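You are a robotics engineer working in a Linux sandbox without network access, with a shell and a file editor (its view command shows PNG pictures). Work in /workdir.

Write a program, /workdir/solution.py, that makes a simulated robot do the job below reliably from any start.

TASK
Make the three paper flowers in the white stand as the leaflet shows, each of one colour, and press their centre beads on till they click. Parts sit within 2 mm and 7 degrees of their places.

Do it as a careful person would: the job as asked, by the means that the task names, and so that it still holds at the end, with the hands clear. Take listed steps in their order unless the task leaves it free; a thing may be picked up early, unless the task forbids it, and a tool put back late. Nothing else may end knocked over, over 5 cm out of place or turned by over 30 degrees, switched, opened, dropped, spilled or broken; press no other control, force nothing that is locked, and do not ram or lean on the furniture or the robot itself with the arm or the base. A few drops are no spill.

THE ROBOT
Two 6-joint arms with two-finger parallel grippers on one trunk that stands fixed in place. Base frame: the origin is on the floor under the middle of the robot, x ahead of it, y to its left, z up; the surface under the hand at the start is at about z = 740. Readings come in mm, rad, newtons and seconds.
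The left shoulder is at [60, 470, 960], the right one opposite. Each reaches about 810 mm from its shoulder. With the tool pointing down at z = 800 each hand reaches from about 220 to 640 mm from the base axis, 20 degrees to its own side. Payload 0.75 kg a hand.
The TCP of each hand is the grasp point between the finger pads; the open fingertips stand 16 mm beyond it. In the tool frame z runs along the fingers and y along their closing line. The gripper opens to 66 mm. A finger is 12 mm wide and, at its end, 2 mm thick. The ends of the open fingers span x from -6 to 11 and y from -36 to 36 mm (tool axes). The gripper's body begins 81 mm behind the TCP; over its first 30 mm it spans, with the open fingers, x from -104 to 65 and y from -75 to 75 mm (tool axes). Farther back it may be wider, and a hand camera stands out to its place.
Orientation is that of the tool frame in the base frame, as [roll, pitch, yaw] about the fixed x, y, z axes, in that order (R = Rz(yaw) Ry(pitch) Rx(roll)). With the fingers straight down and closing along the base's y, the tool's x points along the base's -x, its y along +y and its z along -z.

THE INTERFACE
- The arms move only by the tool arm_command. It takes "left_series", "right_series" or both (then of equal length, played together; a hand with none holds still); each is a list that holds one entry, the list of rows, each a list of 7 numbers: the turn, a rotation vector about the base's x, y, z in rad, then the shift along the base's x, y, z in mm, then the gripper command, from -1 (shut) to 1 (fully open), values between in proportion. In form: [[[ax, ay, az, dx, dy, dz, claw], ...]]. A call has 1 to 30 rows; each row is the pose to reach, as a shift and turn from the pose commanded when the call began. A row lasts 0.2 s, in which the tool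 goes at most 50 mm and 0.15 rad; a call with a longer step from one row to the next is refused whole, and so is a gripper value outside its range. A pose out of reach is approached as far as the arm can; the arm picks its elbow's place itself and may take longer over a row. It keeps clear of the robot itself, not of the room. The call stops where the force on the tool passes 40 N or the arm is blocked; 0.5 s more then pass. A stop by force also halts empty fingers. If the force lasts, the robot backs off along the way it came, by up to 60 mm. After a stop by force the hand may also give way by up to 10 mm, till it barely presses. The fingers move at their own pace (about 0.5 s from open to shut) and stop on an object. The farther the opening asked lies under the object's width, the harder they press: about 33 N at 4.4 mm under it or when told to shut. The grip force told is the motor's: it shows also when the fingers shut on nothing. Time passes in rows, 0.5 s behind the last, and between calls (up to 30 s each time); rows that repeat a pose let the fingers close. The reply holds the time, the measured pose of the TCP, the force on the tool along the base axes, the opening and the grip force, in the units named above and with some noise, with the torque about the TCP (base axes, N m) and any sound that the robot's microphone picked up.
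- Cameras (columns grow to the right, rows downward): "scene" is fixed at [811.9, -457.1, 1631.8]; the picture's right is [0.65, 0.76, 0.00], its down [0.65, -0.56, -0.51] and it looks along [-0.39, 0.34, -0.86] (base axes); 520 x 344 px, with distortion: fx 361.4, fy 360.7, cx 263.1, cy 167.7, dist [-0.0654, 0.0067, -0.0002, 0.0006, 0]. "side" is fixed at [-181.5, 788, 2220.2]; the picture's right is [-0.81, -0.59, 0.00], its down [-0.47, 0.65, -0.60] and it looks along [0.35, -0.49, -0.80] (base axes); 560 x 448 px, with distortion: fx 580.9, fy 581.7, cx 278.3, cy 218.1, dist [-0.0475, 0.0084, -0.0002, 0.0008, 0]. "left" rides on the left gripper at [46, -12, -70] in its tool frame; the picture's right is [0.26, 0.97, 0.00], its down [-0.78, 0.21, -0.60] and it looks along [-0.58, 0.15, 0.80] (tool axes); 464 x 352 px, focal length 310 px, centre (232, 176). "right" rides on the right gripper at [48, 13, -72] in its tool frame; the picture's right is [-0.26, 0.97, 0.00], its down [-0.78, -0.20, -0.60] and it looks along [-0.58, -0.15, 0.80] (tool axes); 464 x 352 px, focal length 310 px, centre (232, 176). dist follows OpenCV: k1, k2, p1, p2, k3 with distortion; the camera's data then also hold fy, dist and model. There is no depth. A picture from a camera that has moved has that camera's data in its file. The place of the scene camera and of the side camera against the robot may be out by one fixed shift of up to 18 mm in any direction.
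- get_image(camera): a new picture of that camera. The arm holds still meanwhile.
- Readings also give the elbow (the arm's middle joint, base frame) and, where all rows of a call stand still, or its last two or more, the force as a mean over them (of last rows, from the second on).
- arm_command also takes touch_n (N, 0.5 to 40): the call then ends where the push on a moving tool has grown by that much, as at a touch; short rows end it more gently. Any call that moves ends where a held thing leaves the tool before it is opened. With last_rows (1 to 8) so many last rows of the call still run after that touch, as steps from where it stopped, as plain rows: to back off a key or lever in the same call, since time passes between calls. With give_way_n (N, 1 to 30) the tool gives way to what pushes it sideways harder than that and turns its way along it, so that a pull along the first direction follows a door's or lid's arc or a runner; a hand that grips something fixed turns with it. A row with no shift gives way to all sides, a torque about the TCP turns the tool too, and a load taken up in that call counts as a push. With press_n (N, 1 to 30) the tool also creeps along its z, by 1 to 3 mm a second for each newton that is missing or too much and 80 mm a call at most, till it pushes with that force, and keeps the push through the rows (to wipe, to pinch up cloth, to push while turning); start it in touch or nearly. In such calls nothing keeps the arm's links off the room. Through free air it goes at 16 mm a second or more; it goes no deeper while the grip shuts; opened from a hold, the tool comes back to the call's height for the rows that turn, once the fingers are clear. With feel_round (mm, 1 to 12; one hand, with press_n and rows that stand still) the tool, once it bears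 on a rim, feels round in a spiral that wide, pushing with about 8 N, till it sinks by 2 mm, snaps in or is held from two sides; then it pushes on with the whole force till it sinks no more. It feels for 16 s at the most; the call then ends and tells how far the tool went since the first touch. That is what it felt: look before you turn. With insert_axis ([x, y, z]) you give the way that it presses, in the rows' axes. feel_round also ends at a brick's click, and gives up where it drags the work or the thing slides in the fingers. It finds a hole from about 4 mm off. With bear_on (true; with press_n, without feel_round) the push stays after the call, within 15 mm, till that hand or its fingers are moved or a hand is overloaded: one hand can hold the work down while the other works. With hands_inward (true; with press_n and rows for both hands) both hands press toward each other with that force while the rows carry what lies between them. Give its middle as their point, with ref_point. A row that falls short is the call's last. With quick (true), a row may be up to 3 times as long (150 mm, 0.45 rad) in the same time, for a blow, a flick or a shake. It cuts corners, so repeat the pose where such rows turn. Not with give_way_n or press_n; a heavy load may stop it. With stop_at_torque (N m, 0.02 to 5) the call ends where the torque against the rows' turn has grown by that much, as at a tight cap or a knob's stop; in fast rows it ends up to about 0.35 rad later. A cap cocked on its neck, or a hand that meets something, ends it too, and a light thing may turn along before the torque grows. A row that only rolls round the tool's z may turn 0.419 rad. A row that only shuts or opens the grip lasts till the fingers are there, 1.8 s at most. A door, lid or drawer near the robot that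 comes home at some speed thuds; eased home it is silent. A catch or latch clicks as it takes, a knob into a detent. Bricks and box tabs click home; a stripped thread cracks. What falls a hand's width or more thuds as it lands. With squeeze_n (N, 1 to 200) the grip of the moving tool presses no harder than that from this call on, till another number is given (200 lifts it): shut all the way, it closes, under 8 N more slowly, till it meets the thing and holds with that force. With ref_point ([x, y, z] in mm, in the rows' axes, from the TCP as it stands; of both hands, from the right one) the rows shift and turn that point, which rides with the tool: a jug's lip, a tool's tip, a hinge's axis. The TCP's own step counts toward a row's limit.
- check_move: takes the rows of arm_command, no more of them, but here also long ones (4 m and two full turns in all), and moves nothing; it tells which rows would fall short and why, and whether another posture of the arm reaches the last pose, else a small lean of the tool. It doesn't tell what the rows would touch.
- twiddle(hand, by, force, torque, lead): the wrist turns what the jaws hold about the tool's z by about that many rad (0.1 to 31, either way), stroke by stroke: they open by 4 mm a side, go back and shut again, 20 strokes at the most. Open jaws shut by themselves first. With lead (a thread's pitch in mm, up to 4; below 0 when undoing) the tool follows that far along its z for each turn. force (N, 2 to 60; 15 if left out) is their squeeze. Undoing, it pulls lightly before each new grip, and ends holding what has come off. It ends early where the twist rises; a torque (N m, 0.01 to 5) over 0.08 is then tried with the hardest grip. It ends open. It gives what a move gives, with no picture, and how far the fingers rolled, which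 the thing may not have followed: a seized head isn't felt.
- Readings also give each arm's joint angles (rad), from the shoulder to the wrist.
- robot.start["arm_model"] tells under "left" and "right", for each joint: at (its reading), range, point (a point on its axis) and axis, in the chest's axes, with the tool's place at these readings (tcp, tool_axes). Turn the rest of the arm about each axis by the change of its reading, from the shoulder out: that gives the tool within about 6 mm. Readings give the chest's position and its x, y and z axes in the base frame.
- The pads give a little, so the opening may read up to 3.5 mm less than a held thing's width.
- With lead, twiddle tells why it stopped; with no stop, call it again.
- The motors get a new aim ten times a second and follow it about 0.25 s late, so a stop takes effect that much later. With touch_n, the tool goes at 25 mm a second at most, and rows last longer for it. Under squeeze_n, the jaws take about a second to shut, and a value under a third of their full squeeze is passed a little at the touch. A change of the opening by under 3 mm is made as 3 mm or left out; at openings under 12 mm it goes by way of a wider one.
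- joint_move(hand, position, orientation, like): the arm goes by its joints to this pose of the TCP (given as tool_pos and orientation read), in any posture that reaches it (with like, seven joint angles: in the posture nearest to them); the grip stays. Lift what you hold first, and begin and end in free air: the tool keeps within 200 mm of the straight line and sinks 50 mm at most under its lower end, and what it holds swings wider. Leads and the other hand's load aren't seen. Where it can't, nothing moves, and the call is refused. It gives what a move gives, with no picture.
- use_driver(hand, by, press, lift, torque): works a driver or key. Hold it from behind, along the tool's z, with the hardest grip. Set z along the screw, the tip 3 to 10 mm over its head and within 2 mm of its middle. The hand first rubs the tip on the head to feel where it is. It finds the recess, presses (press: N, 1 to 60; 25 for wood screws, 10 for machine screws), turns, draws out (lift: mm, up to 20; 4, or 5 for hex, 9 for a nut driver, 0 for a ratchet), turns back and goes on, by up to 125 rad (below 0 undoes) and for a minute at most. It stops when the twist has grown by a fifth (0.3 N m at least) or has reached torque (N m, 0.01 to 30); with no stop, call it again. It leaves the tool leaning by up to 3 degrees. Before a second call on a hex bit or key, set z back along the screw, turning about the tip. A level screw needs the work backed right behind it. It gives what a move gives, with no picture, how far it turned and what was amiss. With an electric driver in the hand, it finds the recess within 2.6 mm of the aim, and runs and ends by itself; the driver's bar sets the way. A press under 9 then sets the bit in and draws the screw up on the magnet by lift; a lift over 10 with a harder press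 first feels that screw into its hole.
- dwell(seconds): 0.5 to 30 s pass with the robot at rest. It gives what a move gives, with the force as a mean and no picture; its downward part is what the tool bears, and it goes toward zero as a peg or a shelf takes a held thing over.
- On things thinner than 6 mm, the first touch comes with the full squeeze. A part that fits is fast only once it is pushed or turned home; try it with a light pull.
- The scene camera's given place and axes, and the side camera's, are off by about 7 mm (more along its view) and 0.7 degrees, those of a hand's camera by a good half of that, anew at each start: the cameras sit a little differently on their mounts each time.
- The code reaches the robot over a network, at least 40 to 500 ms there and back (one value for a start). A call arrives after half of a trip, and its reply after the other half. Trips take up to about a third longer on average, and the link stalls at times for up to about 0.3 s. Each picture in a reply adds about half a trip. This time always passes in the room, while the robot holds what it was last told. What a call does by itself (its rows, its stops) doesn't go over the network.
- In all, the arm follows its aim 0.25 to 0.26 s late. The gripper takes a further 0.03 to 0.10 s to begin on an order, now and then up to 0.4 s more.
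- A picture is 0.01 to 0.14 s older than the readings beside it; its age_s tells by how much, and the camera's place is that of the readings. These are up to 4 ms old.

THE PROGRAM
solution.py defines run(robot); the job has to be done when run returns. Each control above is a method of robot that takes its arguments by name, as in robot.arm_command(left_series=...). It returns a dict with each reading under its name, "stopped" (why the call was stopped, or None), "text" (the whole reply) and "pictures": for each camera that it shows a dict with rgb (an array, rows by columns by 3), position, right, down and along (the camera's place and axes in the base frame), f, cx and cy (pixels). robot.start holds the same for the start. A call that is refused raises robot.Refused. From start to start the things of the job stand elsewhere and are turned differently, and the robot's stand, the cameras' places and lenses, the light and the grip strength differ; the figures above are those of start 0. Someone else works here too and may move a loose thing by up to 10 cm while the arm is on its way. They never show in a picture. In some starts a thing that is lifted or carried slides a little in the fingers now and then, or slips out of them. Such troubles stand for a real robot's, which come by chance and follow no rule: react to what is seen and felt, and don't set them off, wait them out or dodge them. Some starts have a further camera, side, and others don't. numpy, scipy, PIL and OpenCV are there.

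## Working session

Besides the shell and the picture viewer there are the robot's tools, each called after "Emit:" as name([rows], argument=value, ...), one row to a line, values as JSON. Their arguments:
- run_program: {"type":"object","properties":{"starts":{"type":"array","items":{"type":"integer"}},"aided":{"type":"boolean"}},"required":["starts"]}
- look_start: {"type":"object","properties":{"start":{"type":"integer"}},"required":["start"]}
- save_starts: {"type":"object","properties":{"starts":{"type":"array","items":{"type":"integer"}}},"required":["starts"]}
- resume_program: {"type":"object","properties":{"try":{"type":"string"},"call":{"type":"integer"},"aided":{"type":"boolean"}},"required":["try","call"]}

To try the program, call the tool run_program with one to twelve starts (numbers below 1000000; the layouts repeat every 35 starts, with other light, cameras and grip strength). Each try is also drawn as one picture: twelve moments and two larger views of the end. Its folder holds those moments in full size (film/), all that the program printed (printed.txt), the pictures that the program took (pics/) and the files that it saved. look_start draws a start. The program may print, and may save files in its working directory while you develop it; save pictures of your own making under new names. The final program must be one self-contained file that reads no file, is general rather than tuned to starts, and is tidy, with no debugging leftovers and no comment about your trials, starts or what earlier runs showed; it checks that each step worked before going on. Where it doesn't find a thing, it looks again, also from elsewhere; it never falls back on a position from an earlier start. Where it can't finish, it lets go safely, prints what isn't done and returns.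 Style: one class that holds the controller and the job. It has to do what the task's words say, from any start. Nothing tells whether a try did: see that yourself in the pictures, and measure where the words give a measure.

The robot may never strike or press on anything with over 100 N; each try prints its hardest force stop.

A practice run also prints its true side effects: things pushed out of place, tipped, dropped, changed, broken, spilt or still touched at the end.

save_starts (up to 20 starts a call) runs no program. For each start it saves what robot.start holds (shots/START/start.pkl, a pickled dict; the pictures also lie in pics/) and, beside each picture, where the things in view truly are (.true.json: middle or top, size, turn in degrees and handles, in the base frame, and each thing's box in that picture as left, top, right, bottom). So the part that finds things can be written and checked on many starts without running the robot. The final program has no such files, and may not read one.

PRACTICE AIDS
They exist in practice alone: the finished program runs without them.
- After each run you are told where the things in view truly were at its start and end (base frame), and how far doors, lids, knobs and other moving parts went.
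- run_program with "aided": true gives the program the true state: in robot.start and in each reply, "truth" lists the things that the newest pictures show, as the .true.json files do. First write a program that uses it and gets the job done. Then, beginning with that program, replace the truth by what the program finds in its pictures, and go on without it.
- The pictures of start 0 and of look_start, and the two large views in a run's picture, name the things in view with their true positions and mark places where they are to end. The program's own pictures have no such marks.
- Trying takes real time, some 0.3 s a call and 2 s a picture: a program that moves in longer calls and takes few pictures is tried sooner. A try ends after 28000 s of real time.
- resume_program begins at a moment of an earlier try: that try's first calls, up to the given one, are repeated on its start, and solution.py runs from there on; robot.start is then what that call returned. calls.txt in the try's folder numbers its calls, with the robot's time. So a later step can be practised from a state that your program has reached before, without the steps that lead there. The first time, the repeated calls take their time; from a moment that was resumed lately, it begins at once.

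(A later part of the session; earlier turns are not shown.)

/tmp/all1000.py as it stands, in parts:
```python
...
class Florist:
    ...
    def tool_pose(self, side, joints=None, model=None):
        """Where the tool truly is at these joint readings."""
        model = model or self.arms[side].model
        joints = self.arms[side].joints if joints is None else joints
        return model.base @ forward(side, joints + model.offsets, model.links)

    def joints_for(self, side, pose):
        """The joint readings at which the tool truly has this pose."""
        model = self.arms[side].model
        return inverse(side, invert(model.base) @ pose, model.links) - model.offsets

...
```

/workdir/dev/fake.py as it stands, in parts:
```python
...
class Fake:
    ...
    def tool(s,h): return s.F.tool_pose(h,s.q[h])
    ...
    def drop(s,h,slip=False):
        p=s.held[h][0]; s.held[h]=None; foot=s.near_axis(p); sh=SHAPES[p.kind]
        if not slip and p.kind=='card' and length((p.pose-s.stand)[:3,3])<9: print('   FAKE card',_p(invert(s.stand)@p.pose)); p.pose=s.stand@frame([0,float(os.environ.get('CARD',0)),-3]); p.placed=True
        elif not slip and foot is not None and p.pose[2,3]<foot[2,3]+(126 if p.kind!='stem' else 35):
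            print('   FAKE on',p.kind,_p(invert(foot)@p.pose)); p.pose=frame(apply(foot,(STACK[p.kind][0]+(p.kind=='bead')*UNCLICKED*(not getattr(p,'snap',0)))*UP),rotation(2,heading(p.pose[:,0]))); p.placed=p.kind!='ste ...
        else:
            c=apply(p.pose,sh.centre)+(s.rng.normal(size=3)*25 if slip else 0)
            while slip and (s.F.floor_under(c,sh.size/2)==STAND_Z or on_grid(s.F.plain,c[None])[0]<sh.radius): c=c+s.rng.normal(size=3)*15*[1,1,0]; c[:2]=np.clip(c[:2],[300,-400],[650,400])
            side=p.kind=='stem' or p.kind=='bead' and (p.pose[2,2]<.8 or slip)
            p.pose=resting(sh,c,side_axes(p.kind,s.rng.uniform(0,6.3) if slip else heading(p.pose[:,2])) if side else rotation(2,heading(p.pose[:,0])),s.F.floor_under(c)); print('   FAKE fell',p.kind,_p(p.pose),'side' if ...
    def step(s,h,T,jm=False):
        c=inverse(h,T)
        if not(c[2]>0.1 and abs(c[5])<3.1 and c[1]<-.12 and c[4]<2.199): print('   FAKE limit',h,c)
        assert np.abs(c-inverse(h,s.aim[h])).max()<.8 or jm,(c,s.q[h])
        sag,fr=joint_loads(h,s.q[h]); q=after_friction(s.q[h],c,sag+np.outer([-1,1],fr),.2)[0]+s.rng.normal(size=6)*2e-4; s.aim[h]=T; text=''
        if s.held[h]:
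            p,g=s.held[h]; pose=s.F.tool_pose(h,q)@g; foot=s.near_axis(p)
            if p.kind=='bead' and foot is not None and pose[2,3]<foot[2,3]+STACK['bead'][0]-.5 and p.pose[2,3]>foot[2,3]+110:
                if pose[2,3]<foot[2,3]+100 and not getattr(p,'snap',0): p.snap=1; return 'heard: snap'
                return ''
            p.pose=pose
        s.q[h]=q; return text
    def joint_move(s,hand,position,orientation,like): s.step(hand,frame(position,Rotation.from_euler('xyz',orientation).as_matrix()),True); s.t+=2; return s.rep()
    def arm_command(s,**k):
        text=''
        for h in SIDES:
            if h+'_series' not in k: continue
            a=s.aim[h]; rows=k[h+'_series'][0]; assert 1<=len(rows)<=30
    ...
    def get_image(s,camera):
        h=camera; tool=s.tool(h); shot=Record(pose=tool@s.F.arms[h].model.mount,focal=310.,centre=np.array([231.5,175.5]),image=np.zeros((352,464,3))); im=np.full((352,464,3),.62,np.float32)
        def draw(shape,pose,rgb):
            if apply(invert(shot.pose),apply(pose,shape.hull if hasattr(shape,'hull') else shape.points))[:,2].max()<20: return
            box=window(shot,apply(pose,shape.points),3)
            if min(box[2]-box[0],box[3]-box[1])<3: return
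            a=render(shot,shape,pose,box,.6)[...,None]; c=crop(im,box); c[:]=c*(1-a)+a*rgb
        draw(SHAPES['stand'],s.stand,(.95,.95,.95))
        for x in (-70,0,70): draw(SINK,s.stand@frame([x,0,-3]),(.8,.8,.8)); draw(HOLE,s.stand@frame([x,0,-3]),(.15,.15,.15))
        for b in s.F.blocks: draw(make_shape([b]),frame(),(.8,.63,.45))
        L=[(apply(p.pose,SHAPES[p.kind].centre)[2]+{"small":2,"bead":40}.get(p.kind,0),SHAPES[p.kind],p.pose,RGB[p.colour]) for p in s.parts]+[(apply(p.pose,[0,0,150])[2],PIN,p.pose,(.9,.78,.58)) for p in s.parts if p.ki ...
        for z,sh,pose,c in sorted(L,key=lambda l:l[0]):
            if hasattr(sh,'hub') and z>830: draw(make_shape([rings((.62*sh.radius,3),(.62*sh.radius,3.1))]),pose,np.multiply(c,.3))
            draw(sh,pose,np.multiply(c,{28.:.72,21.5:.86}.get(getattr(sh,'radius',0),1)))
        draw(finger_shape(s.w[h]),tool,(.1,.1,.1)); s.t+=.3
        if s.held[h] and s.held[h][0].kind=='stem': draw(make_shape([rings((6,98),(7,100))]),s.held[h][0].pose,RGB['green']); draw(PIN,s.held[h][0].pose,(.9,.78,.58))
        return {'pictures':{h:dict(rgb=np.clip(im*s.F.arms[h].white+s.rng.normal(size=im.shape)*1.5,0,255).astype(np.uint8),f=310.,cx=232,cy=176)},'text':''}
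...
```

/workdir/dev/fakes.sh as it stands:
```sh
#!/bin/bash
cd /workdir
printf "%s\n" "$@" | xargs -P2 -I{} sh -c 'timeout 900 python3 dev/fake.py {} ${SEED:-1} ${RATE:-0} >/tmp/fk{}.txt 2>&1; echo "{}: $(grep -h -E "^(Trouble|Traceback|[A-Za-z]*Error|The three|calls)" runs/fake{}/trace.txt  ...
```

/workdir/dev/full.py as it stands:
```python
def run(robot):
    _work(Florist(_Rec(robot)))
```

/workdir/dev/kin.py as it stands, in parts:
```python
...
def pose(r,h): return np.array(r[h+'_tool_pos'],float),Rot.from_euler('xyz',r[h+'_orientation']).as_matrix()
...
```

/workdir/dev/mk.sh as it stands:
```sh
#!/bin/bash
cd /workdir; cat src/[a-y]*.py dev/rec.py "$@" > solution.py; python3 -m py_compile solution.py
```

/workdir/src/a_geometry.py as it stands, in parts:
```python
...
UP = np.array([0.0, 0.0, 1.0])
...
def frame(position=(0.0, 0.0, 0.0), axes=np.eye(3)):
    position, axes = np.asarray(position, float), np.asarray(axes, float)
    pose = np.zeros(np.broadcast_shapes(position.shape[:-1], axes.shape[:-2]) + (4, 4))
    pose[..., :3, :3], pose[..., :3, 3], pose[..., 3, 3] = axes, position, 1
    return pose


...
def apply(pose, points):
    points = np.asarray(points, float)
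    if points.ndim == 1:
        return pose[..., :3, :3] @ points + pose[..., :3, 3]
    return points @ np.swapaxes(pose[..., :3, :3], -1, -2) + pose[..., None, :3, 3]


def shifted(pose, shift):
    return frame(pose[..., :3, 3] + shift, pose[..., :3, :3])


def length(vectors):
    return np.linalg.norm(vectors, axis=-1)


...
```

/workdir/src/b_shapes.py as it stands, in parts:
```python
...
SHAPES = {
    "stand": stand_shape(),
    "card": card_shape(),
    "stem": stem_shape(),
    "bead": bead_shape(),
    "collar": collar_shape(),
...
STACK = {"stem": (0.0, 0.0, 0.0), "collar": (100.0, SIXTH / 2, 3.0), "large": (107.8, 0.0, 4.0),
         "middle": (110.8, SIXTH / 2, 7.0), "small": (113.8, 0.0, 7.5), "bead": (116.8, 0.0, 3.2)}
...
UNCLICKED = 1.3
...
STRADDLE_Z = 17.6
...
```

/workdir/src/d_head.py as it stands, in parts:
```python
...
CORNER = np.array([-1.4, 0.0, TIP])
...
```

```bash
cd /workdir && cat src/j_job.py src/d_head.py
```

```text
    # ------------------------------------------------------------ the steps

    def lay_card(self, side, _):
        """Drops the card into the stand's recess, which two of its holes tell the place of."""
        hover = shifted(self.tool_for(side, "card", None), self.stand.pose[:3, 3] + 18 * UP)
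        holes = {}
        for x in (-PITCH, PITCH, 0.0):
            hole = self.sight(side, hover, find_hole, apply(self.stand.pose, [x, 0, -RECESS]), 8) if len(holes) < 2 else None
            if hole is not None:
                holes[x] = hole
        if len(holes) < 2:
            raise RuntimeError("there is no view past the card")
        low, high = sorted(holes)
        along = holes[high] - holes[low]
        if abs(length(along) - (high - low)) > 2.5:
            self.stand.sure = False
            raise RuntimeError("the stand's holes don't agree")
        middle = (holes[low] + holes[high] - (low + high) * unit(along)) / 2
        self.move_stand(frame(middle + RECESS * UP, rotation(2, heading(along))))
        self.travel(side, shifted(self.tool_for(side, "card", None), self.stand.pose[:3, 3] + 18 * UP))
        self.fit_load(self.look(side))
        tool = shifted(self.tool_for(side, "card", None), self.release_pose("card", None)[:3, 3])
        self.lower(side, tool, (5, 0), -1)
        self.let_go(side, self.seat("card", None), 6)
        self.rise(side, 20)

    def settle_card(self, *_):
        """Looks at the card in the stand, and draws each of its ends into the recess if it lies on the rim."""
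        ends = box_corners((-87, 87), [0], [RECESS])
        for left in range(5, -1, -1):
            for shot in self.views_of(apply(self.stand.pose, box_corners(np.linspace(-105, 105, 9), (-34, 34), [0])), 230):
                rim = find_rim(shot, self.stand.pose)
                if rim is not None:
                    break
            else:
                self.stand.sure = False
                raise RuntimeError("the stand isn't where it was")
            seat = shifted(rim, -RECESS * UP)
            card, miss = fit(SHAPES["card"], ["green"], seat, [shot], (5, 0.01, 1e-4, 0.05), (4, 2, 0, 0))
            self.move_stand(frame(on_level(shot, project(shot, rim[:3, 3]), STAND_Z), rim[:3, :3]))
            offsets = apply(invert(seat) @ card, ends) - ends
            print('card seat', offsets.round(1).tolist(), round(float(miss), 3), 'rim z', rim[2, 3].round(1))  # DEBUG
            if miss > FAIR_MISS["card"] or length(offsets).max() > 14:
                return False
            if max(np.abs(offsets).max(), 0.85 * np.ptp(offsets[:, 1])) < (0.85 if left > 2 else 1.1) or not left:
                return length(offsets).max() < 2
            worst = np.argmax(length(offsets))
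            shift = -self.stand.pose[:3, :3] @ offsets[worst]
            self.nudge(apply(self.seat("card", None), ends[worst] + offsets[worst] + UP), shift + 0.4 * unit(shift))

    def plant(self, side, flower):
        """Stands a stem in its hole, while the other hand watches its foot."""
        hole, tool = self.line_up(side, flower, find_card_hole, apply(self.stand.pose, [flower.x, 0, -RECESS]), 5, 16)
        self.travel(side, shifted(tool, 16 * UP))
        foot, tried, watched = self.arms[side].held.pose[:3, 3], [], False
        for guess in (0, 3, -3, 6, -6):
            for _ in range(2):
                posted = watched or (len(tried) < 4 and self.post_watcher(side, hole, tried))
                self.fit_load(self.look(side))
                watched = posted and self.watch_stem(side, hole)
                if watched or not posted:
                    break
            tool = self.upright_at(side, hole + (0 if watched else guess) * unit(np.cross(tool[:3, 1], UP)))
            left = self.lower(side, tool, (9, 5.5, 1, -4.5), RECESS)
            if left > 1.8:
                self.jiggle(side)
                left = self.lower(side, tool, [-4.5], RECESS)
            if self.went_in(side, left) and self.went_in(side, self.lower(side, tool, (-9, -ENTRY), RECESS)):
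                self.let_go(side, self.seat("stem", flower))
                self.rise(side, 65)
                return
            print('peck missed')  # DEBUG
            self.glide(side, shifted(tool, 16 * UP), foot, 5.0, force=np.zeros(3))
        raise RuntimeError("the stem missed its hole")

    def find_tip(self, shot, flower):
        """Notes how a flower's stem leans; returns whether the picture shows the tip of its pin."""
        top = find_pin(shot, self.pin_top(flower), 9)
        if top is not None:
            flower.lean = flower.lean + top - self.pin_top(flower)
        print('lean', flower.colour, None if top is None else flower.lean.round(1))  # DEBUG
        return top is not None

    def check_stem(self, _, flower):
        """Whether a stem's pin is seen over its hole."""
        flower.lean = np.zeros(3)
        return any(self.find_tip(shot, flower) for shot in self.close_views(self.pin_top(flower)))

    def check_under(self, side, flower):
        """Makes sure, by the last picture past the held part, that the part under it still lies as it should."""
        under = self.laid_under(self.arms[side].held.part.kind, flower)
        if under.kind != "stem":
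            seat, shot = self.on_pin(under.kind, flower), self.past_load(self.arms[side].shot)
            pose, plainness = find_spin(shot, under.kind, seat)
            turned = plainness > 0.45 and abs(turn_between(seat, pose)[2]) > 1.4 * ASKEW
            if turned or not has_colour(shot, under.kind, under.colour, pose):
                under.sure = False
                raise RuntimeError(f"the {NAMES[under.kind]} doesn't lie as it did")

    def depth_for(self, side, flower, tool):
        """How far the held part is led down its pin from a pose at the tip; the fingertips stay out of the cup under it."""
        held = self.arms[side].held
        under = self.laid_under(held.part.kind, flower).kind
        depth = self.pin_top(flower)[2] - self.release_pose(held.part.kind, flower)[2, 3]
        if under in CUPS:
            rim = self.seat(under, flower)[2, 3] + SHAPES[under].height
            depth = min(depth, apply(tool, finger_ends(0))[:, 2].min() - rim + 0.5)
        print('depth', round(depth, 1))  # DEBUG
        if depth < 2:
            held.tries = TRIES_PER_GRASP
            raise RuntimeError(f"the {NAMES[held.part.kind]} sits badly in the fingers")
        return max(depth, 4.5)

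    def over_pin(self, side, tool, top):
        """Feels the held part onto a pin's top, from a pose of the tool with its foot there; returns both, corrected."""
        held = self.arms[side].held
        self.travel(side, shifted(tool, 13 * UP))
        self.lower(side, tool, [7], 0)
        for again in range(3):
            self.lower(side, tool, [4], 0)
            if held.part.kind != "bead":
                shot = self.look(side)
                if again:
                    self.fit_load(shot)
                top = find_pin_under(shot, shot.tool @ held.pose, SHAPES[held.part.kind].hub, top)
                tool = shifted(tool, top - apply(tool, held.pose[:3, 3]))
            if self.lower(side, tool, (2, 0, -2), 0) < 1.7:
                break
        if not self.went_in(side, self.lower(side, tool, [-4.5], 0)):
            raise RuntimeError(f"the {NAMES[held.part.kind]} missed the pin")
        return tool, top

    def pin_shows(self, side, flower):
        """Whether the pin's top is seen in or over the held part's hub."""
        shot = self.look(side)
        pose = shot.tool @ self.arms[side].held.pose
        return find_pin(shot, apply(pose, apply(invert(pose), self.pin_top(flower)) * UP), 4) is not None

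    @staticmethod
    def right_up(flower):
        """Notes that a leaning pin is being brought back near its place; returns the shift that does so."""
        shift = -flower.lean * max(1 - 1.5 / max(length(flower.lean), 1e-6), 0)
        flower.lean = flower.lean + shift
        return shift

    def thread(self, side, flower):
        """Threads a collar, a cup or a bead onto a flower's pin."""
        kind, upright = self.arms[side].held.part.kind, self.pin_top(flower) - flower.lean
        height = max(self.pin_top(each)[2] for each in self.flowers) - upright[2] + 10
        top, tool = self.line_up(side, flower, find_pin, self.pin_top(flower), 8, height)
        flower.lean = top - upright
        self.check_under(side, flower)
        depth = self.depth_for(side, flower, tool)
        tool, top = self.over_pin(side, tool, top)
        flower.lean = top - upright
        self.lower(side, shifted(tool, self.right_up(flower)), np.linspace(-4.5, -depth, int(depth / 7) + 2)[1:], 0)
        if kind != "bead" and not self.pin_shows(side, flower):
            raise RuntimeError(f"the {NAMES[kind]} isn't on the pin")
        self.leave_on_pin(side, flower)

    def leave_on_pin(self, side, flower):
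        """Lets go of a part on its pin, and backs out of the cups under it."""
        kind = self.arms[side].held.part.kind
        self.let_go(side, self.on_pin(kind, flower), PLAY[kind])
        self.rise(side, 7, 3.5)
        self.rise(side, self.pin_top(flower)[2] + 26 - apply(self.tool_pose(side), FINGERTIPS)[2])
        if kind == "bead":
            self.open_to(side, 45)

    def check_petals(self, part, flower):
        """Whether a cup or collar is seen uppermost on its pin; None if it lay askew and had to be turned."""
        for shot in self.close_views(self.pin_top(flower)):
            pose = find_petals(shot, part.kind, part.colour, self.on_pin(part.kind, flower)) if self.find_tip(shot, flower) else None
            if pose is not None:
                break
        else:
            return False
        goal = frame(pose[:3, 3] + UP, self.seat(part.kind, flower)[:3, :3])
        if abs(turn_between(pose, goal)[2]) < ASKEW:
            return True
        side = self.take_hold(part, pose, goal)
        grasp = self.arms[side].held.pose
        try:
            self.glide(side, frame(apply(self.tool_pose(side) @ grasp, UP), goal[:3, :3]) @ invert(grasp), grasp[:3, 3], force=np.zeros(3))
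        finally:
            self.leave_on_pin(side, flower)
        return None

    def straddle(self, bead):
        """Sets two fingertips lightly on the dome of a bead at a pose; returns the hand and its point of touch."""
        axes, tilts = all_round(0, 10, 20, 30, 40)
        tips = CORNER + np.outer(np.exp(-tilts / 0.35), [5, 0, 0])
        tools = frame(apply(bead, STRADDLE_Z * UP), axes) @ frame(-tips)
        side, best = self.easiest([tools], 5 * tilts, STRADDLE, self.obstacles_round(bead))
        self.set_opening(side, STRADDLE)
        self.travel(side, shifted(tools[best], 30 * UP))
        self.send(side, [self.arms[side].aim], squeeze_n=200)
        seen, miss = fit(SHAPES["bead"], ["brown"], bead, [self.look(side)], (3, 1e-3, 1e-4, 1e-4), (3, 1.5, 0, 0))
        print('straddle', side, _p(tools[best]), (seen - bead)[:3, 3].round(1), 'miss %.2f' % miss, self.arms[side].opening)  # DEBUG
        if miss > FAIR_MISS["bead"]:
            raise RuntimeError("the bead isn't where it was")
        tool, tip = shifted(tools[best], (seen - bead)[:3, 3]), tips[best]
        self.steer(side, shifted(tool, 9 * UP), tip, (1.2, 2.0), 2)
        self.steer(side, shifted(tool, 3.5 * UP), tip, (0.7, 1.3))
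        self.glide(side, tool, tip, 2.0, force=-NUDGE * UP)
        print('touch', (apply(self.tool_pose(side), tip) - apply(tool, tip)).round(1), self.arms[side].opening)  # DEBUG
        return side, tip

    def press(self, side, tip):
        """Bears down with a point of the tool, harder and harder till something clicks, and eases off; returns whether it did.

        The commands lead the soft joints by what they give under each force.
        """
        arm, clicks = self.arms[side], self.clicks
        start, aims, spot = arm.aim, [arm.aim], apply(self.tool_pose(side), tip)
        for force in range(3, 28, 3):
            drift = apply(self.tool_pose(side), tip) - spot
            print('press', force - 3, self.clicks > clicks, drift.round(1), arm.opening, self.reply[side + '_ft_force'])  # DEBUG
            if self.clicks > clicks or drift[2] < -5:
                break
            start = shifted(start, -0.9 * drift * [1, 1, 0])
            aims.append(forward(side, inverse(side, start) + give_under(side, arm.joints, tip, -force * UP)))
            self.send(side, aims[-1:] * 2)
        self.send(side, aims[::-1])
        print('eased', (apply(self.tool_pose(side), tip) - spot).round(1))  # DEBUG
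        return self.clicks > clicks

    def fasten(self, part, flower, pose):
        """Sets a flower upright by its bead, which is at a pose, and presses that home unless it has clicked."""
        side, tip = self.straddle(pose)
        if length(flower.lean) > 2:
            self.glide(side, shifted(self.tool_pose(side), -flower.lean), tip, 2.0, force=-NUDGE * UP)
            flower.lean = np.zeros(3)
        part.clicked = part.clicked or self.press(side, tip)
        self.glide(side, shifted(self.tool_pose(side), 4 * UP), tip, 2.0, force=np.zeros(3))
        self.set_opening(side, 45)
        self.rise(side, 22)

    def check_bead(self, part, flower):
        """Whether a bead is seen on its flower; None if it had to be pressed home or its flower had to be set straight."""
        seat = shifted(self.on_pin("bead", flower), UNCLICKED * (not part.clicked) * UP)
        for shot in self.close_views(self.pin_top(flower)):
            pose, miss = fit(SHAPES["bead"], ["brown"], seat, [shot], (5, 1e-3, 1e-4, 1e-4), (8, 4, 2, 0, 0))
            print('bead', flower.colour, (pose - seat)[:3, 3].round(1), 'miss %.2f' % miss, part.clicked)  # DEBUG
            if miss < FAIR_MISS["bead"]:
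                flower.lean = (pose - self.seat("bead", flower))[:3, 3] * [1, 1, 0]
                bloom = find_bloom(shot, flower.colour, self.on_pin("large", flower))
                if bloom is not None and length((bloom - pose)[:2, 3]) < 5:
                    break
        else:
            return False
        if part.clicked and length(flower.lean) > ASLANT:
            self.locate_stand()
            flower.lean = (pose - self.seat("bead", flower))[:3, 3] * [1, 1, 0]
        if part.clicked and length(flower.lean) < ASLANT:
            return True
        self.fasten(part, flower, pose)
        return None

    def confirm(self, part, flower):
        """Makes sure that a part is in its place; if it isn't, the part under it is in doubt too."""
        check = {"card": self.settle_card, "stem": self.check_stem, "bead": self.check_bead}.get(part.kind, self.check_petals)
        verdict = check(part, flower)
        part.sure = bool(verdict)
        if verdict or verdict is None:
            return
        if flower and self.locate_stand():
            raise RuntimeError("the stand has moved")
        if flower and part.kind != "stem":
            self.laid_under(part.kind, flower).sure = False
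        part.last, part.pose, part.placed, part.clicked = part.pose[:3, 3] * [1, 1, 0] + STAND_Z * UP, None, None, False
        raise RuntimeError(f"the {NAMES[part.kind]} isn't in its place")

    def advance(self, kind, flower):
        """Does the next thing toward putting one part in its place."""
        side = next((side for side, arm in self.arms.items() if arm.held), None)
        parts = [part for part in self.parts if part.kind == kind and not part.placed
                 and (kind not in CUPS or part.colour == flower.colour)]
        if kind == "stem" and self.stem_in(flower):
            self.stem_in(flower).placed = flower
        laid = self.laid(kind, flower)
        if not self.stand.sure:
            self.locate_stand()
        elif side:
            self.deliver(side, flower, not laid and any(part is self.arms[side].held.part for part in parts))
        elif laid:
            self.confirm(laid, flower)
        else:
            known = [part for part in parts if part.pose is not None]
            lost = [part for part in parts if part.pose is None and part.last is not None]
            part = self.choose(known, flower) if known and not lost else (lost + parts)[0]
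            if not part.sure:
                self.locate(part)
            elif part.misses >= 3:
                self.shove(part)
            else:
                part.misses += 1
                self.pick(part, self.plan(part, flower))

    def deliver(self, side, flower, due):
        """Puts the held part in its place if it is due there and held fit for that; else puts it down."""
        held = self.arms[side].held
        held.tries, held.bound = held.tries + 1, None
        if held.detours or held.tries > TRIES_PER_GRASP or not due:
            self.put_down(side, flower)
            return
        held.bound = Record(seat=self.seat(held.part.kind, flower), holder=flower or self.stand)
        try:
            {"card": self.lay_card, "stem": self.plant}.get(held.part.kind, self.thread)(side, flower)
        finally:
            if not self.arms[side].held:
                held.part.placed = flower or self.stand

    def attempt(self, action, *arguments):
        """Runs an action, after getting over the last mishap; returns whether it went without one."""
        try:
            if self.troubled:
                self.back_off()
                self.troubled = False
            action(*arguments)
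        except (RuntimeError, self.robot.Refused) as trouble:
            print(f"Trouble: {trouble}.")
            self.troubled = True
        return not self.troubled

    def open_steps(self):
        parts = [self.laid(step.kind, step.flower) for step in self.steps]
        return [step for step, part in zip(self.steps, parts) if not (part and part.sure)]

    def follow_leaflet(self):
        """Always works on the first step that is still open. A flower that can't be finished is left as it is."""
        while True:
            stuck = [step.flower for step in self.open_steps() if step.patience <= 0]
            step = next((step for step in self.open_steps() if all(flower and flower is not step.flower for flower in stuck)), None)
            if step is None:
                return
            step.patience -= 0.2 if self.attempt(self.advance, step.kind, step.flower) else 1

    def withdraw(self):
        """Puts down what a hand still holds and takes both hands away."""
        for side, arm in self.arms.items():
            if arm.held:
                self.put_down(side, self.flowers[-1])
            if not arm.parked:
                self.park(side)

    def work(self):
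        """Makes the flowers, and looks each of them over once more at the end."""
        if self.stand.sure or any(self.attempt(self.survey) for _ in range(3)):
            self.follow_leaflet()
            for part in self.parts:
                part.sure &= part.kind != "bead"
            self.follow_leaflet()
        any(self.attempt(self.withdraw) for _ in range(4))
        for step in self.open_steps():
            print(f"Not done: the {NAMES[step.kind]}" + (f" of the {step.flower.colour} flower." if step.flower else "."))
        if not self.open_steps():
            print("The three flowers are made.")

# ---------------------------------------------------------------- the job

# How far joint offsets, link lengths, base place, base tilt, camera place and camera turn may be off.
ARM_ERRORS = np.array([.015, .015, .015, .06, .04, .06, 3, 3, 4, 4, 4, .006, .006, .5, .5, .5, .004, .004, .004])
FINGERTIPS = np.array([3.6, 0.0, 16.0])
# The corner of the shut fingertips that is lowest when the tool leans.
CORNER = np.array([-1.4, 0.0, TIP])
# Where each hand looks at the whole table from: x, y, z, the lean's azimuth off the radial one, its tilt (degrees).
OVERVIEW = {
    "left": ((480, 385, 1105, 15, 35), (405, 200, 1020, 20, 40), (490, 260, 980, 30, 50), (335, -80, 975, 35, 50),
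             (290, 105, 1000, 110, 50), (330, 330, 960, 175, 15), (300, 425, 1075, 160, 15),
             (465, 385, 1030, -170, 20), (480, 315, 1020, -160, 20), (445, 155, 990, -140, 15)),
    "right": ((470, -415, 1065, -20, 30), (550, -410, 1035, -15, 45), (545, -235, 1010, -25, 50),
              (385, -85, 980, -20, 50), (310, 110, 1035, -50, 50), (440, -115, 1080, -75, 30),
              (530, -300, 990, -110, 35), (370, -50, 985, -145, 5), (480, -240, 985, 200, 5), (300, -205, 1050, 150, 20)),
}
# The tool's tilts (degrees), with their costs, at which its camera looks down on a thing, or at it from the side.
DOWNWARD = {28: 0, 20: 0.05, 36: 0.05, 44: 0.25, 52: 0.5, 60: 0.9, 5: 0.5}
SIDEWAYS = {-23: 0, -13: 0.3, -31: 0.3, 76: 0, 67: 0.3}


class Florist:
    """Controls both arms and does the job. A step that goes wrong raises RuntimeError and is tried again."""

    def __init__(self, robot):
        self.robot = robot
        self.arms = {}
        for side in SIDES:
            picture = robot.start["pictures"][side]
            axes = Rotation.from_matrix(np.transpose([picture[name] for name in ("right", "down", "along")]))
            tool = forward(side, read_joints(robot.start, side))
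            self.arms[side] = Record(mount=invert(tool) @ frame(picture["position"], axes.as_matrix()),
                                     white=white_of([picture["rgb"]]), aim=tool, grip=1.0, bias=np.zeros(6),
                                     roughness=np.ones(6), synced=False, parked=False, held=None, shot=None)
            self.set_errors(side, np.zeros(len(ARM_ERRORS)), [])
        self.clicks = 0
        self.take_readings(robot.start)
        self.overview = []
        self.rounds = 0
        self.troubled = False
        self.boards, self.blocks, self.easel, self.plain, self.cardboard = [], [], None, None, None
        self.fixtures = np.zeros((0, 4))
        self.stand = Record(kind="stand", pose=None, sure=False)
        self.flowers = [Record(colour=colour, x=x, depth=depth, lean=np.zeros(3)) for colour, x, depth in FLOWERS]
        stock = [("card", "green"), *[("stem", "green")] * 3, *[("collar", "green")] * 3,
                 *((kind, colour) for colour in COLOURS for kind in CUPS), *[("bead", "brown")] * 3]
        self.parts = [Record(kind=kind, colour=colour, pose=None, last=None, miss=0.0, sure=False, misses=0,
                             placed=None, clicked=False)
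                      for kind, colour in stock]
        leaflet = [("card", None), *((kind, flower) for kind in STACK for flower in self.flowers)]
        self.steps = [Record(kind=kind, flower=flower, patience=PATIENCE) for kind, flower in leaflet]
```

```bash
cd /workdir && cat src/f_move.py src/h_plan.py
```

```text
    # ------------------------------------------------------------ moving

    def take_readings(self, reply):
        self.reply = reply
        self.clicks += "snap" in reply.get("text", "")
        for side, arm in self.arms.items():
            arm.joints, arm.opening = read_joints(reply, side), reply[side + "_grip_width"]

    def send(self, side, aims, **options):
        """Plays commanded poses, one a row."""
        arm = self.arms[side]
        arm.parked, aims = False, in_rows(arm.aim, aims)
        for first in range(0, len(aims), 21):
            batch = aims[first:first + 21]
            rows = [[*map(float, turn_between(arm.aim, aim)), *map(float, aim[:3, 3] - arm.aim[:3, 3]), arm.grip]
                    for aim in batch]
            self.take_readings(self.robot.arm_command(**{side + "_series": [rows]}, **options))
            arm.aim = batch[-1]
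            if self.reply["stopped"] or "out of reach" in self.reply["text"]:
                self.guess_aim(side)
                raise RuntimeError(f"the {side} arm stopped ({self.reply['stopped'] or 'out of reach'})")

    def guess_aim(self, side):
        """Reckons from the readings what the arm has been told, where that is no longer known."""
        arm = self.arms[side]
        arm.aim, arm.synced = forward(side, arm.joints - self.band(side, arm.joints).mean(0)), False

    def jump(self, side, aim):
        """Goes through free air to a commanded pose, which makes the arm's aim known exactly."""
        self.take_readings(self.robot.joint_move(
            hand=side, position=aim[:3, 3].tolist(), like=joint_readings(side, inverse(side, aim)),
            orientation=Rotation.from_matrix(aim[:3, :3]).as_euler("xyz").tolist()))
        self.arms[side].aim, self.arms[side].synced = aim, True

    def set_opening(self, side, opening):
        """Sets the opening that the next rows ask for."""
        self.arms[side].grip = float(np.clip(2 * opening / OPEN - 1, -1, 1))

    def band(self, side, joints):
        """The least and the most by which each joint at rest leads its command."""
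        arm, (sag, friction) = self.arms[side], joint_loads(side, joints)
        return sag + arm.bias + np.outer([-1, 1], friction * arm.roughness)

    def follow(self, side, path):
        """Moves along a finely sampled path of joint readings, with the commands leading by the friction."""
        arm = self.arms[side]
        bands = np.linspace(self.band(side, path[0]), self.band(side, path[-1]), len(path) - 1)
        lead, commands = path[0] - inverse(side, arm.aim), []
        for before, joints, band in zip(path, path[1:], bands):
            lead = np.clip(lead - 4 * (joints - before), *band)
            commands.append(joints - lead)
        aims, rows = forward(side, np.array(commands)), [arm.aim]
        for k, aim in enumerate(aims[1:]):
            left = length(aims[-1, :3, 3] - aim[:3, 3])
            if (length(aim[:3, 3] - rows[-1][:3, 3]) > min(46, 10 + 0.8 * left)
                    or length(turn_between(rows[-1], aim)) > 0.145):
                rows.append(aims[k])
        self.send(side, rows[1:] + [aims[-1]] * 2)

    def path_through(self, side, poses):
        """Joint readings from the present ones through true poses, finely sampled."""
        knots = [self.arms[side].joints, *(self.joints_for(side, pose) for pose in poses)]
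        pieces = [np.linspace(a, b, int(np.abs((b - a) * [1, 1, 1, .5, .5, .4]).sum() / 0.006) + 2)[1:]
                  for a, b in zip(knots, knots[1:])]
        return np.concatenate([knots[:1], *pieces])

    def travel(self, side, pose, alone=True):
        """Takes the tool to a pose by the lowest way that has room, arriving from above."""
        arm, other = self.arms[side], OTHER[side]
        if alone and not self.arms[other].parked:
            self.park(other)
        if not arm.synced:
            self.jump(side, arm.aim)
        start, best = self.tool_pose(side), None
        obstacles = np.r_[self.obstacles(), arm_balls(other, self.arms[other].joints)]
        opening = max(arm.opening, (arm.grip + 1) * OPEN / 2)
        enough = min(22, self.room(side, np.array([start, pose]), opening, obstacles).min() - 2)
        for height in (0, 830, 880, 930, 980, 1030):
            rise = np.arange(start[2, 3] + 25, height + 25, 25) - start[2, 3]
            fall = np.arange(pose[2, 3] + 12, max(height + 25, pose[2, 3] + 13), 25)[::-1] - pose[2, 3]
            knots = [shifted(start, up * UP) for up in rise] + [shifted(pose, up * UP) for up in fall]
            path = self.path_through(side, [within_reach(side, knot) for knot in knots] + [pose])
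            poses = self.tool_pose(side, path[::5])
            away = np.minimum(*(length((poses - end)[:, :3].reshape(-1, 12) * np.tile([80, 80, 80, 1], 3))
                                for end in (start, pose)))
            spare = (self.room(side, poses, opening, obstacles) - np.minimum(enough + 0.15 * away, 25)).min()
            if best is None or spare > best[0]:
                best = spare, path
            if spare >= 0:
                break
        print('travel', side, height, round(float(best[0]), 1), len(best[1])) if height or best[0] < 0 else None  # DEBUG
        self.follow(side, best[1])
        lead = arm.joints - inverse(side, arm.aim)
        if np.abs(lead - np.clip(lead, *self.band(side, arm.joints)))[:3].max() > 0.016:
            print('implausible lead', side, (1000 * lead).round(), (1000 * self.band(side, arm.joints)).round())  # DEBUG
            self.guess_aim(side)
            self.jump(side, arm.aim)

    def park(self, side):
        """Takes a hand out of the other's way."""
        arm = self.arms[side]
        rest = frame([290, 450 * MIRROR[side], 1080], leaning(np.pi, 0))
        if self.overview:
            self.travel(side, rest @ frame(axes=rotation(2, np.clip(arm.joints[5], -2.4, 2.4))), alone=False)
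        else:
            self.jump(side, rest)
        arm.parked = True

    def best_aim(self, side, joints, aim, goal, point, seconds, force):
        """The next command that most surely brings a point of the tool to its place in the goal pose.

        Small turns only unsettle the wrist, so the command keeps its orientation if that is nearly right.
        """
        wanted = self.joints_for(side, goal)
        band, step = self.band(side, wanted) - give_under(side, wanted, point, force), wanted - joints
        fresh = forward(side, wanted - band.mean(0) + np.clip(step / 0.004, -1, 1) * (band[1] - band[0]) / 2)
        if length(turn_between(aim, fresh)) < (0.02 if length(step) > 0.04 else 0.05):
            fresh = frame(fresh[:3, 3], aim[:3, :3])
        weights = np.array([1, 1, 0.3])
        levers = weights @ jacobian(side, wanted)[:3] ** 2
        draws = np.random.default_rng(0).normal(size=(600, 3))
        draws[0] = 0
        for spread in (3.0, 1.0, 0.3):
            tries = shifted(fresh, draws * spread * [1, 1, 1.5])
            rests, variances = after_friction(joints, inverse(side, tries), band, seconds)
            misses = apply(self.tool_pose(side, rests), point) - apply(goal, point)
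            best = np.argmin(misses ** 2 @ weights + variances @ levers)
            fresh = tries[best]
        return fresh, rests[best]

    def glide(self, side, goal, point=FINGERTIPS, pace=8.0, rest=1, force=None):
        """Moves straight to a near pose, so many mm a row, and rests there for some rows.

        In free air it learns from the outcome. In touch it is given the force that the point is to exert.
        """
        arm = self.arms[side]
        start, before = self.tool_pose(side), arm.joints
        swing = turn_between(start, goal)
        way = apply(goal, point) - apply(start, point)
        count = int(max(length(way) / pace, length(swing) / 0.08)) + 1
        joints, aims = before, [arm.aim]
        arm.bias *= 0.9 if force is None else 1.0
        for k in range(1, count + 1):
            axes = turn(swing * k / count) @ start[:3, :3]
            pose = frame(apply(start, point) + way * k / count - axes @ point, axes)
            aim, joints = self.best_aim(side, joints, aims[-1], pose, point, 1.0 + 0.2 * rest if k == count else 0.2,
                                        np.zeros(3) if force is None else force)
            aims.append(aim)
        self.send(side, aims[1:] + aims[-1:] * rest)
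        if force is not None:
            return
        surprise, step = np.clip(arm.joints - joints, -0.008, 0.008), arm.joints - before
        arm.bias += 0.26 * surprise
        dragged = -np.sign(step) * (np.abs(step) > 0.003) * surprise / joint_loads(side, joints)[1]
        arm.roughness = np.clip(arm.roughness + 0.04 * dragged, 0.7, 1.4)

    def steer(self, side, goal, point=FINGERTIPS, within=(1.0, 1.0), tries=4, pace=8.0):
        """Glides, and corrects, till the tool's point is within so many mm of its place, sideways and in height.

        It doesn't push on where something is in the way. Returns the miss that is left.
        """
        for k in range(tries + 1):
            miss = apply(self.tool_pose(side), point) - apply(goal, point)
            if k == tries or (k and length(miss) > 7) or (length(miss[:2]) < within[0] and abs(miss[2]) < within[1]):
                return miss
            self.glide(side, goal, point, pace, rest=14 if length(miss) < 2 else 1)

    def rise(self, side, height, pace=7.0):
        self.glide(side, within_reach(side, shifted(self.tool_pose(side), height * UP), 602), pace=pace)

    def resting_parts(self, but=None):
        """The parts, save one, that have a known place and aren't in a hand."""
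        skipped = [but, *(arm.held.part for arm in self.arms.values() if arm.held)]
        return [part for part in self.parts if part.pose is not None and not any(part is other for other in skipped)]

    def obstacles(self, but=None):
        """All that is known to stand on the table, as balls: x, y, z, radius."""
        things = [thing for thing in [self.stand, *self.resting_parts(but)] if thing.pose is not None]
        return np.concatenate([self.fixtures, *(as_balls(thing.kind, thing.pose) for thing in things)])

    def room(self, side, poses, opening, obstacles, load=True):
        """For each pose, the least gap from the hand and its load to the obstacles, the boards and the robot's body."""
        held = self.arms[side].held if load else None
        corners = apply(poses, hand_corners(opening))
        gaps = [(corners[..., 2] - (BOARD_Z if load else np.minimum(self.floor_under(corners, 40), BOARD_Z))).min(-1)]
        gaps.append(body_gap(side, forward(side, self.joints_for(side, poses)), opening))
        if load:
            gaps.append(apply(poses, FINGERTIPS)[:, 2] - BOARD_Z - 4)
        wrists = apply(poses, [0, 0, -90])
        pairs = np.nonzero(cdist(wrists, obstacles[:, :3]) < 200 + obstacles[:, 3])
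        local = np.einsum("nij,ni->nj", poses[pairs[0], :3, :3], obstacles[pairs[1], :3] - poses[pairs[0], :3, 3])
        near = hand_gap(local, opening)
        if held:
            shape = SHAPES[held.part.kind]
            inside = apply(invert(held.pose), local)
            beyond = np.maximum(np.abs(inside - shape.centre) - np.ptp(shape.points, axis=0) / 2, 0)
            near = np.minimum(near, length(beyond))
            gaps.append(apply(poses @ held.pose, shape.balls[:, :3])[..., 2].min(-1) - BOARD_Z - 4)
        gaps = np.min(gaps, 0)
        np.minimum.at(gaps, pairs[0], near - obstacles[pairs[1], 3])
        return gaps

    def look(self, side):
        """A picture from the hand's camera, with the camera's true place."""
        arm, picture = self.arms[side], self.robot.get_image(camera=side)["pictures"][side]
        shot = Record(side=side, image=(picture["rgb"] / arm.white).astype(np.float32), joints=arm.joints,
                      opening=arm.opening, focal=picture["f"], centre=np.array([picture["cx"], picture["cy"]]) - 0.5,
                      tool=self.tool_pose(side), masks={})
        shot.pose = shot.tool @ arm.model.mount
        shot.clear = self.past_fingers(shot)
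        arm.shot = shot
        return shot

    def look_round(self, side, offset):
        """Takes one hand's pictures of the whole table, from its usual places shifted by an offset."""
        shots = []
        self.set_opening(side, OPEN)
        for *place, azimuth, tilt in OVERVIEW[side]:
            azimuth = np.radians(azimuth) + heading(place - SHOULDER[side])
            self.travel(side, within_reach(side, frame(place + offset, leaning(azimuth, np.radians(tilt)))))
            shots.append(self.look(side))
        return shots

    def new_offset(self):
        """A shift that makes each round of pictures differ from those before it."""
        self.rounds += 1
        return apply(frame(axes=rotation(2, 2.4 * self.rounds)), [22.0, 0.0, 0.0]) * (self.rounds > 1)

    # ------------------------------------------------------------ choosing grasps

    def pose_costs(self, side, poses, opening, obstacles, headroom, slack=0.0, least=0.0, keep=None):
        """How poor tool poses are, for the arm and for the room round the hand; infinite for those that won't do.

        Slack (0 to 1) widens the joints' ranges, and least is the gap that the hand needs. With keep, only so many poses
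        along the last axis are considered: those that suit the arm best.
        """
        costs = sum(strain(self.joints_for(side, shifted(poses, up * UP)), slack) for up in (0, headroom))
        ends = apply(poses, finger_ends(opening))
        if keep:
            costs[costs > np.sort(costs, -1)[..., :keep].max(-1, keepdims=True)] = np.inf
        able = np.isfinite(costs)
        if able.any():
            gaps = np.minimum(*(self.room(side, shifted(poses[able], up * UP), opening, obstacles, load=False)
                                for up in (0, 20)))
            clear = (ends[able][..., 2] - self.floor_under(ends[able])).min(-1) > 0.5 - 1.5 * slack
            costs[able] += np.where(clear & (gaps > least), 2 * np.exp(np.minimum(max(least, 0) - gaps, 9) / 4), np.inf)
        return costs

    def easiest(self, stages, costs, opening, obstacles):
        """The hand, and which of some choices with their costs, to go through stages that each have a pose for each choice."""
        totals = []
        for side, arm in self.arms.items():
            joints = self.joints_for(side, stages[0])
            totals.append(sum(self.pose_costs(side, poses, opening, obstacles, 30) for poses in stages) + costs
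                          + 0.1 * length(joints - arm.joints) + 0.5 * np.abs(joints[:, 3]) + 1.5 * arm.parked)
        if np.min(totals) == np.inf:
            raise RuntimeError("neither hand gets to the spot")
        hand, best = np.unravel_index(np.argmin(totals), np.shape(totals))
        return SIDES[hand], best

    def obstacles_round(self, pose):
        """The obstacles save the flower that a pose lies on."""
        obstacles = self.obstacles()
        return obstacles[length(obstacles[:, :2] - pose[:2, 3]) > SHAPES["large"].radius + 4]

    def take_costs(self, part, pose, slack=0.0, keep=None):
        """The costs of picking a part up from a pose, by hand, grasp and turn."""
        table, obstacles = GRASPS[part.kind], self.obstacles(but=part)
        usable = table.fallen == has_fallen(part.kind, pose)
        tools = pose @ table.symmetry @ table.poses[usable, None]
        costs = np.full((len(SIDES), len(usable), len(table.symmetry)), np.inf)
        for k, side in enumerate(SIDES):
            costs[k, usable] = self.pose_costs(side, tools, span(part.kind, pose, slack)[1], obstacles, 40, slack, -3 * slack, keep)
        if part.kind in ROUND:
            costs[:, usable] += np.where(np.abs(tools[..., 2, 1]) < 0.1, 0, np.inf)
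        return costs + table.costs[:, None]

    def give_costs(self, side, part, grasps, goal, leans=None, slack=0.0, keep=None):
        """Tool poses that bring a part to a goal, and their costs, by grasp and then by turn and lean.

        A part that will right itself may be let go leaning about the fingers' closing line.
        """
        shape, table, leans = SHAPES[part.kind], GRASPS[part.kind], leans or {0: 0.0}
        leant = grasps[:, None] @ frame(axes=rotation(1, np.radians(list(leans))))
        tools = (goal @ table.symmetry[:, None] @ leant[:, None]).reshape(len(grasps), -1, 4, 4)
        carried = tools @ invert(grasps)[:, None]
        shifts = apply(goal, shape.centre) - apply(carried, shape.centre)
        shifts[..., 2] = lowest(shape, goal) - (carried[..., 2, :] @ np.c_[shape.hull, np.ones(len(shape.hull))].T).min(-1)
        tools, opening, obstacles = shifted(tools, shifts), min(table.width + 6, OPEN), self.obstacles(but=part)
        ends = apply(tools, finger_ends(opening))
        lowest_corner = (tools[..., 2, :] @ np.c_[hand_corners(0), np.ones(40)].T).min(-1)
        lifts = np.maximum((self.floor_under(ends) + 1 - ends[..., 2]).max(-1), np.maximum(BOARD_Z + 3 - lowest_corner, 0))
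        tools = shifted(tools, lifts[..., None] * UP)
        if part.kind == "bead":
            obstacles = obstacles[length(obstacles[:, :2] - goal[:2, 3]) > SHAPES["small"].radius + 3]
        costs = self.pose_costs(side, tools, opening, obstacles, 35, slack, -2.5 * slack, keep)
        if part.kind == "stem" and goal[2, 2] > 0.9:
            costs[~looks_down(tools)] = np.inf
        return tools, costs + lifts / 2 + np.tile(list(leans.values()), len(table.symmetry))

    def goal_costs(self, part, goal, leans=None, keep=None):
        """The cost of bringing a part to a goal, by hand and grasp."""
        return np.array([self.give_costs(side, part, GRASPS[part.kind].poses, goal, leans, keep=keep)[1].min(1) for side in SIDES])

    def final_costs(self, part, flower):
        """The cost of putting a part in its place, by hand and grasp.

        The camera has to see that place from above, and a bead goes on only if it was taken upright.
        """
        table, costs = GRASPS[part.kind], self.goal_costs(part, self.release_pose(part.kind, flower))
        return np.where(looks_down(table.poses) & ~(table.fallen & (part.kind != "stem")), costs, np.inf)

    def rests(self, part, lying):
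        """Poses at which a part can be put down on the bare table, within reach of both hands or close to one.

        A stem stands only in a free hole, and the card can also lie across the stand.
        """
        shape = SHAPES[part.kind]
        if part.kind == "stem" and not lying:
            return [self.seat("stem", flower) for flower in self.flowers if not self.stem_in(flower, but=part)]
        cells = GRID[::6, ::6].reshape(-1, 2)
        obstacles = self.obstacles(but=part)
        gaps = np.minimum(on_grid(self.plain, cells), (cdist(cells, obstacles[:, :2]) - obstacles[:, 3]).min(1))
        cells, gaps = cells[gaps > shape.radius + 10], gaps[gaps > shape.radius + 10]
        reaches = np.array([length(cells - SHOULDER[side][:2]) for side in SIDES])
        cramped = 3 * np.maximum(shape.radius + 45 - gaps, 0)
        places = []
        for merit, count in ((reaches.max(0), 3 if lying else 8), *((np.abs(reach - 400), 2 if lying else 4) for reach in reaches)):
            costs = merit + cramped
            for _ in range(min(count, len(cells))):
                places.append(cells[np.argmin(costs)])
                costs = costs + 1000 * (length(cells - places[-1]) < 35)
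        if lying:
            turns = [side_axes(part.kind, angle) for angle in np.arange(12) * np.pi / 6]
        else:
            turns = rotation(2, {"card": np.arange(8) * np.pi / 8, "bead": [0]}.get(part.kind, [0, SIXTH / 2]))
        poses = [resting(shape, place, axes, self.floor_under(np.r_[place, 0])) for place in places for axes in turns]
        bodies = [as_balls(part.kind, pose) for pose in poses]
        free = [pose for pose, body in zip(poses, bodies) if (on_grid(self.plain, body) > body[:, 3] + 4).all()
                and self.floor_under(body[:, :3], 14).max() == self.floor_under(body[:, :3], -10).min()
                and (cdist(body[::3, :2], obstacles[:, :2]) - obstacles[:, 3]).min() > 10]
        return free + [self.stand.pose @ frame([x, 0, 0], rotation(2, angle)) for x in (-50, 0, 50)
                       for angle in np.radians(np.arange(40, 141, 20)) if part.kind == "card"]

    def detours(self, part, flower, lying):
        """Rests for a part, what it costs to go on from each, and what it costs to go on by them from each grasp."""
        rests = self.rests(part, False) + (self.rests(part, True) if lying else [])
        if not rests:
            return Record(rests=[], onward=[], costs=np.full((len(SIDES), len(GRASPS[part.kind].poses)), np.inf))
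        takes = np.array([self.take_costs(part, rest, keep=3).min(2) for rest in rests])
        gives = np.array([self.goal_costs(part, *release_at(part, rest), keep=3) for rest in rests])
        costs = final = self.final_costs(part, flower)
        for _ in range(3):
            onward = (takes + np.minimum(final, costs)).min((1, 2)) + RELAY
            costs = (gives + onward[:, None, None]).min(0)
        return Record(rests=rests, onward=onward, costs=costs)

    def plan(self, part, flower):
        """The hand and grasp with which to take a part to its place, or first to a rest."""
        table, roomy = GRASPS[part.kind], self.take_costs(part, part.pose)
        takes = np.minimum(roomy, self.take_costs(part, part.pose, slack=1.0) + SQUEEZE_IN)
        final = costs = self.final_costs(part, flower)
        detours = None
        for lying in (False, True)[:1 + (part.kind in ROUND and has_fallen(part.kind, part.pose))]:
            if takes.min() < np.inf and (takes.min(2) + costs).min() > RELAY * (1 + 2 * lying):
                detours = self.detours(part, flower, lying)
                costs = np.minimum(final, detours.costs)
        totals = takes + costs[..., None]
        if totals.min() == np.inf:
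            part.sure, part.misses = False, part.misses + 2
            raise RuntimeError(f"no grasp is found for a {part.colour} {NAMES[part.kind]}")
        hand, grasp, turned = np.unravel_index(np.argmin(totals), totals.shape)
        print('plan', part.kind, SIDES[hand], 'cost %.1f' % totals.min(), 'take %.1f' % takes[hand, grasp, turned], 'grasp', grasp, 'relay' if final[hand, grasp] > costs[hand, grasp] else 'direct')  # DEBUG
        return Record(side=SIDES[hand], grasp=table.symmetry[turned] @ table.poses[grasp],
                      slack=roomy[hand, grasp, turned] > takes[hand, grasp, turned],
                      detours=detours if final[hand, grasp] > costs[hand, grasp] else None)

    def choose(self, parts, flower):
        """Of some like parts, the one to use for a flower, minding the flowers that still need one."""
        if len(parts) == 1:
            return parts[0]
        flowers = [flower] + [other for other in self.flowers if other is not flower and not self.laid(parts[0].kind, other)]
        takes = [self.take_costs(part, part.pose).min(2) for part in parts]
        finals = [self.final_costs(parts[0], each) for each in flowers[:len(parts)]]
        costs = [[min((take + final).min(), 2 * RELAY + min(take.min(), 50)) for take in takes] for final in finals]
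        return parts[linear_sum_assignment(costs * np.linspace(1.2, 1, len(parts))[:, None])[1][0]]

    def seat(self, kind, flower):
        """Where a part belongs."""
        if kind == "card":
            return shifted(self.stand.pose, -RECESS * UP)
        height, spin, _ = STACK[kind]
        return self.stand.pose @ frame([flower.x, 0, height - flower.depth], rotation(2, spin))

    def release_pose(self, kind, flower):
        """Where a part is let go, to drop into its place."""
        if kind == "stem":
            return shifted(self.seat(kind, flower), (flower.depth - RECESS - ENTRY) * UP)
        return shifted(self.seat(kind, flower), (RECESS + 5.0 if kind == "card" else STACK[kind][2]) * UP)

    def on_pin(self, kind, flower):
        """Where a part lies on a flower's stem as that leans."""
        return shifted(self.seat(kind, flower), flower.lean * STACK[kind][0] / STEM)

    def laid(self, kind, flower):
        """The part that has been put in a place, or None."""
        return next((part for part in self.parts if part.kind == kind and part.placed is (flower or self.stand)), None)

    def laid_under(self, kind, flower):
        """The part that a flower's part of some kind rests on."""
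        kinds = list(STACK)
        return self.laid(kinds[kinds.index(kind) - 1], flower)

    def stem_in(self, flower, but=None):
        """The stem, save one, that stands in a flower's hole, or None."""
        return next((part for part in self.resting_parts(but) if part.kind == "stem" and part.pose[2, 2] > 0.9
                     and length(part.pose[:3, 3] - self.seat("stem", flower)[:3, 3]) < 12), None)

    def pin_top(self, flower):
        return apply(self.seat("stem", flower), STEM * UP) + flower.lean
```

```bash
cd /workdir && python3 - <<'E'
s=open('dev/fake.py').read()
a=s.index("        if s.held[h]:\n            p,g=s.held[h]; pose=")
b=s.index("        s.q[h]=q; return text")
s=s[:a]+'''        if s.held[h]:
            p,g=s.held[h]; p.pose=s.F.tool_pose(h,q)@g
        elif s.w[h]<12:
            tip=apply(s.F.tool_pose(h,q),CORNER+[2,0,0])
            for p in s.parts:
                if p.kind=='bead' and p.placed and length((tip-p.pose[:3,3])[:2])<12:
                    under=p.pose[2,3]+STRADDLE_Z-tip[2]
                    if under>0:
                        if under>24 and not getattr(p,'snap',0): p.snap=1; p.pose=shifted(p.pose,-UNCLICKED*UP); return 'heard: snap'
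                        if under<6 and apply(s.tool(h),CORNER+[2,0,0])[2]>p.pose[2,3]+STRADDLE_Z+.2: s.q[h]=s.F.joints_for(h,shifted(s.F.tool_pose(h,q),under*UP))
                        return ''
'''+s[b:]
s=s.replace("if hasattr(sh,'hub') and z>830","if hasattr(sh,'hub') and z>830 and sh is not SHAPES['card']")
s=s.replace("p.pose=frame(apply(foot,(STACK","p.pose=frame(apply(foot,(STACK")
open('dev/fake.py','w').write(s)
E
dev/mk.sh dev/full.py && time dev/fakes.sh 0 2 && tail -5 /tmp/fk0.txt
```

```text
2: The three flowers are made. calls 865 t 1271  240 touches
0: Traceback (most recent call last): TimeoutError: dev limit calls 1671 t 2209  926 touches
Traceback (most recent call last):
calls 1671 pics 285 clock 2209.700000000048 real s 80 cpu 80 MB 226
placed 15
real	1m21.602s
user	2m18.824s
sys	0m2.013s
```

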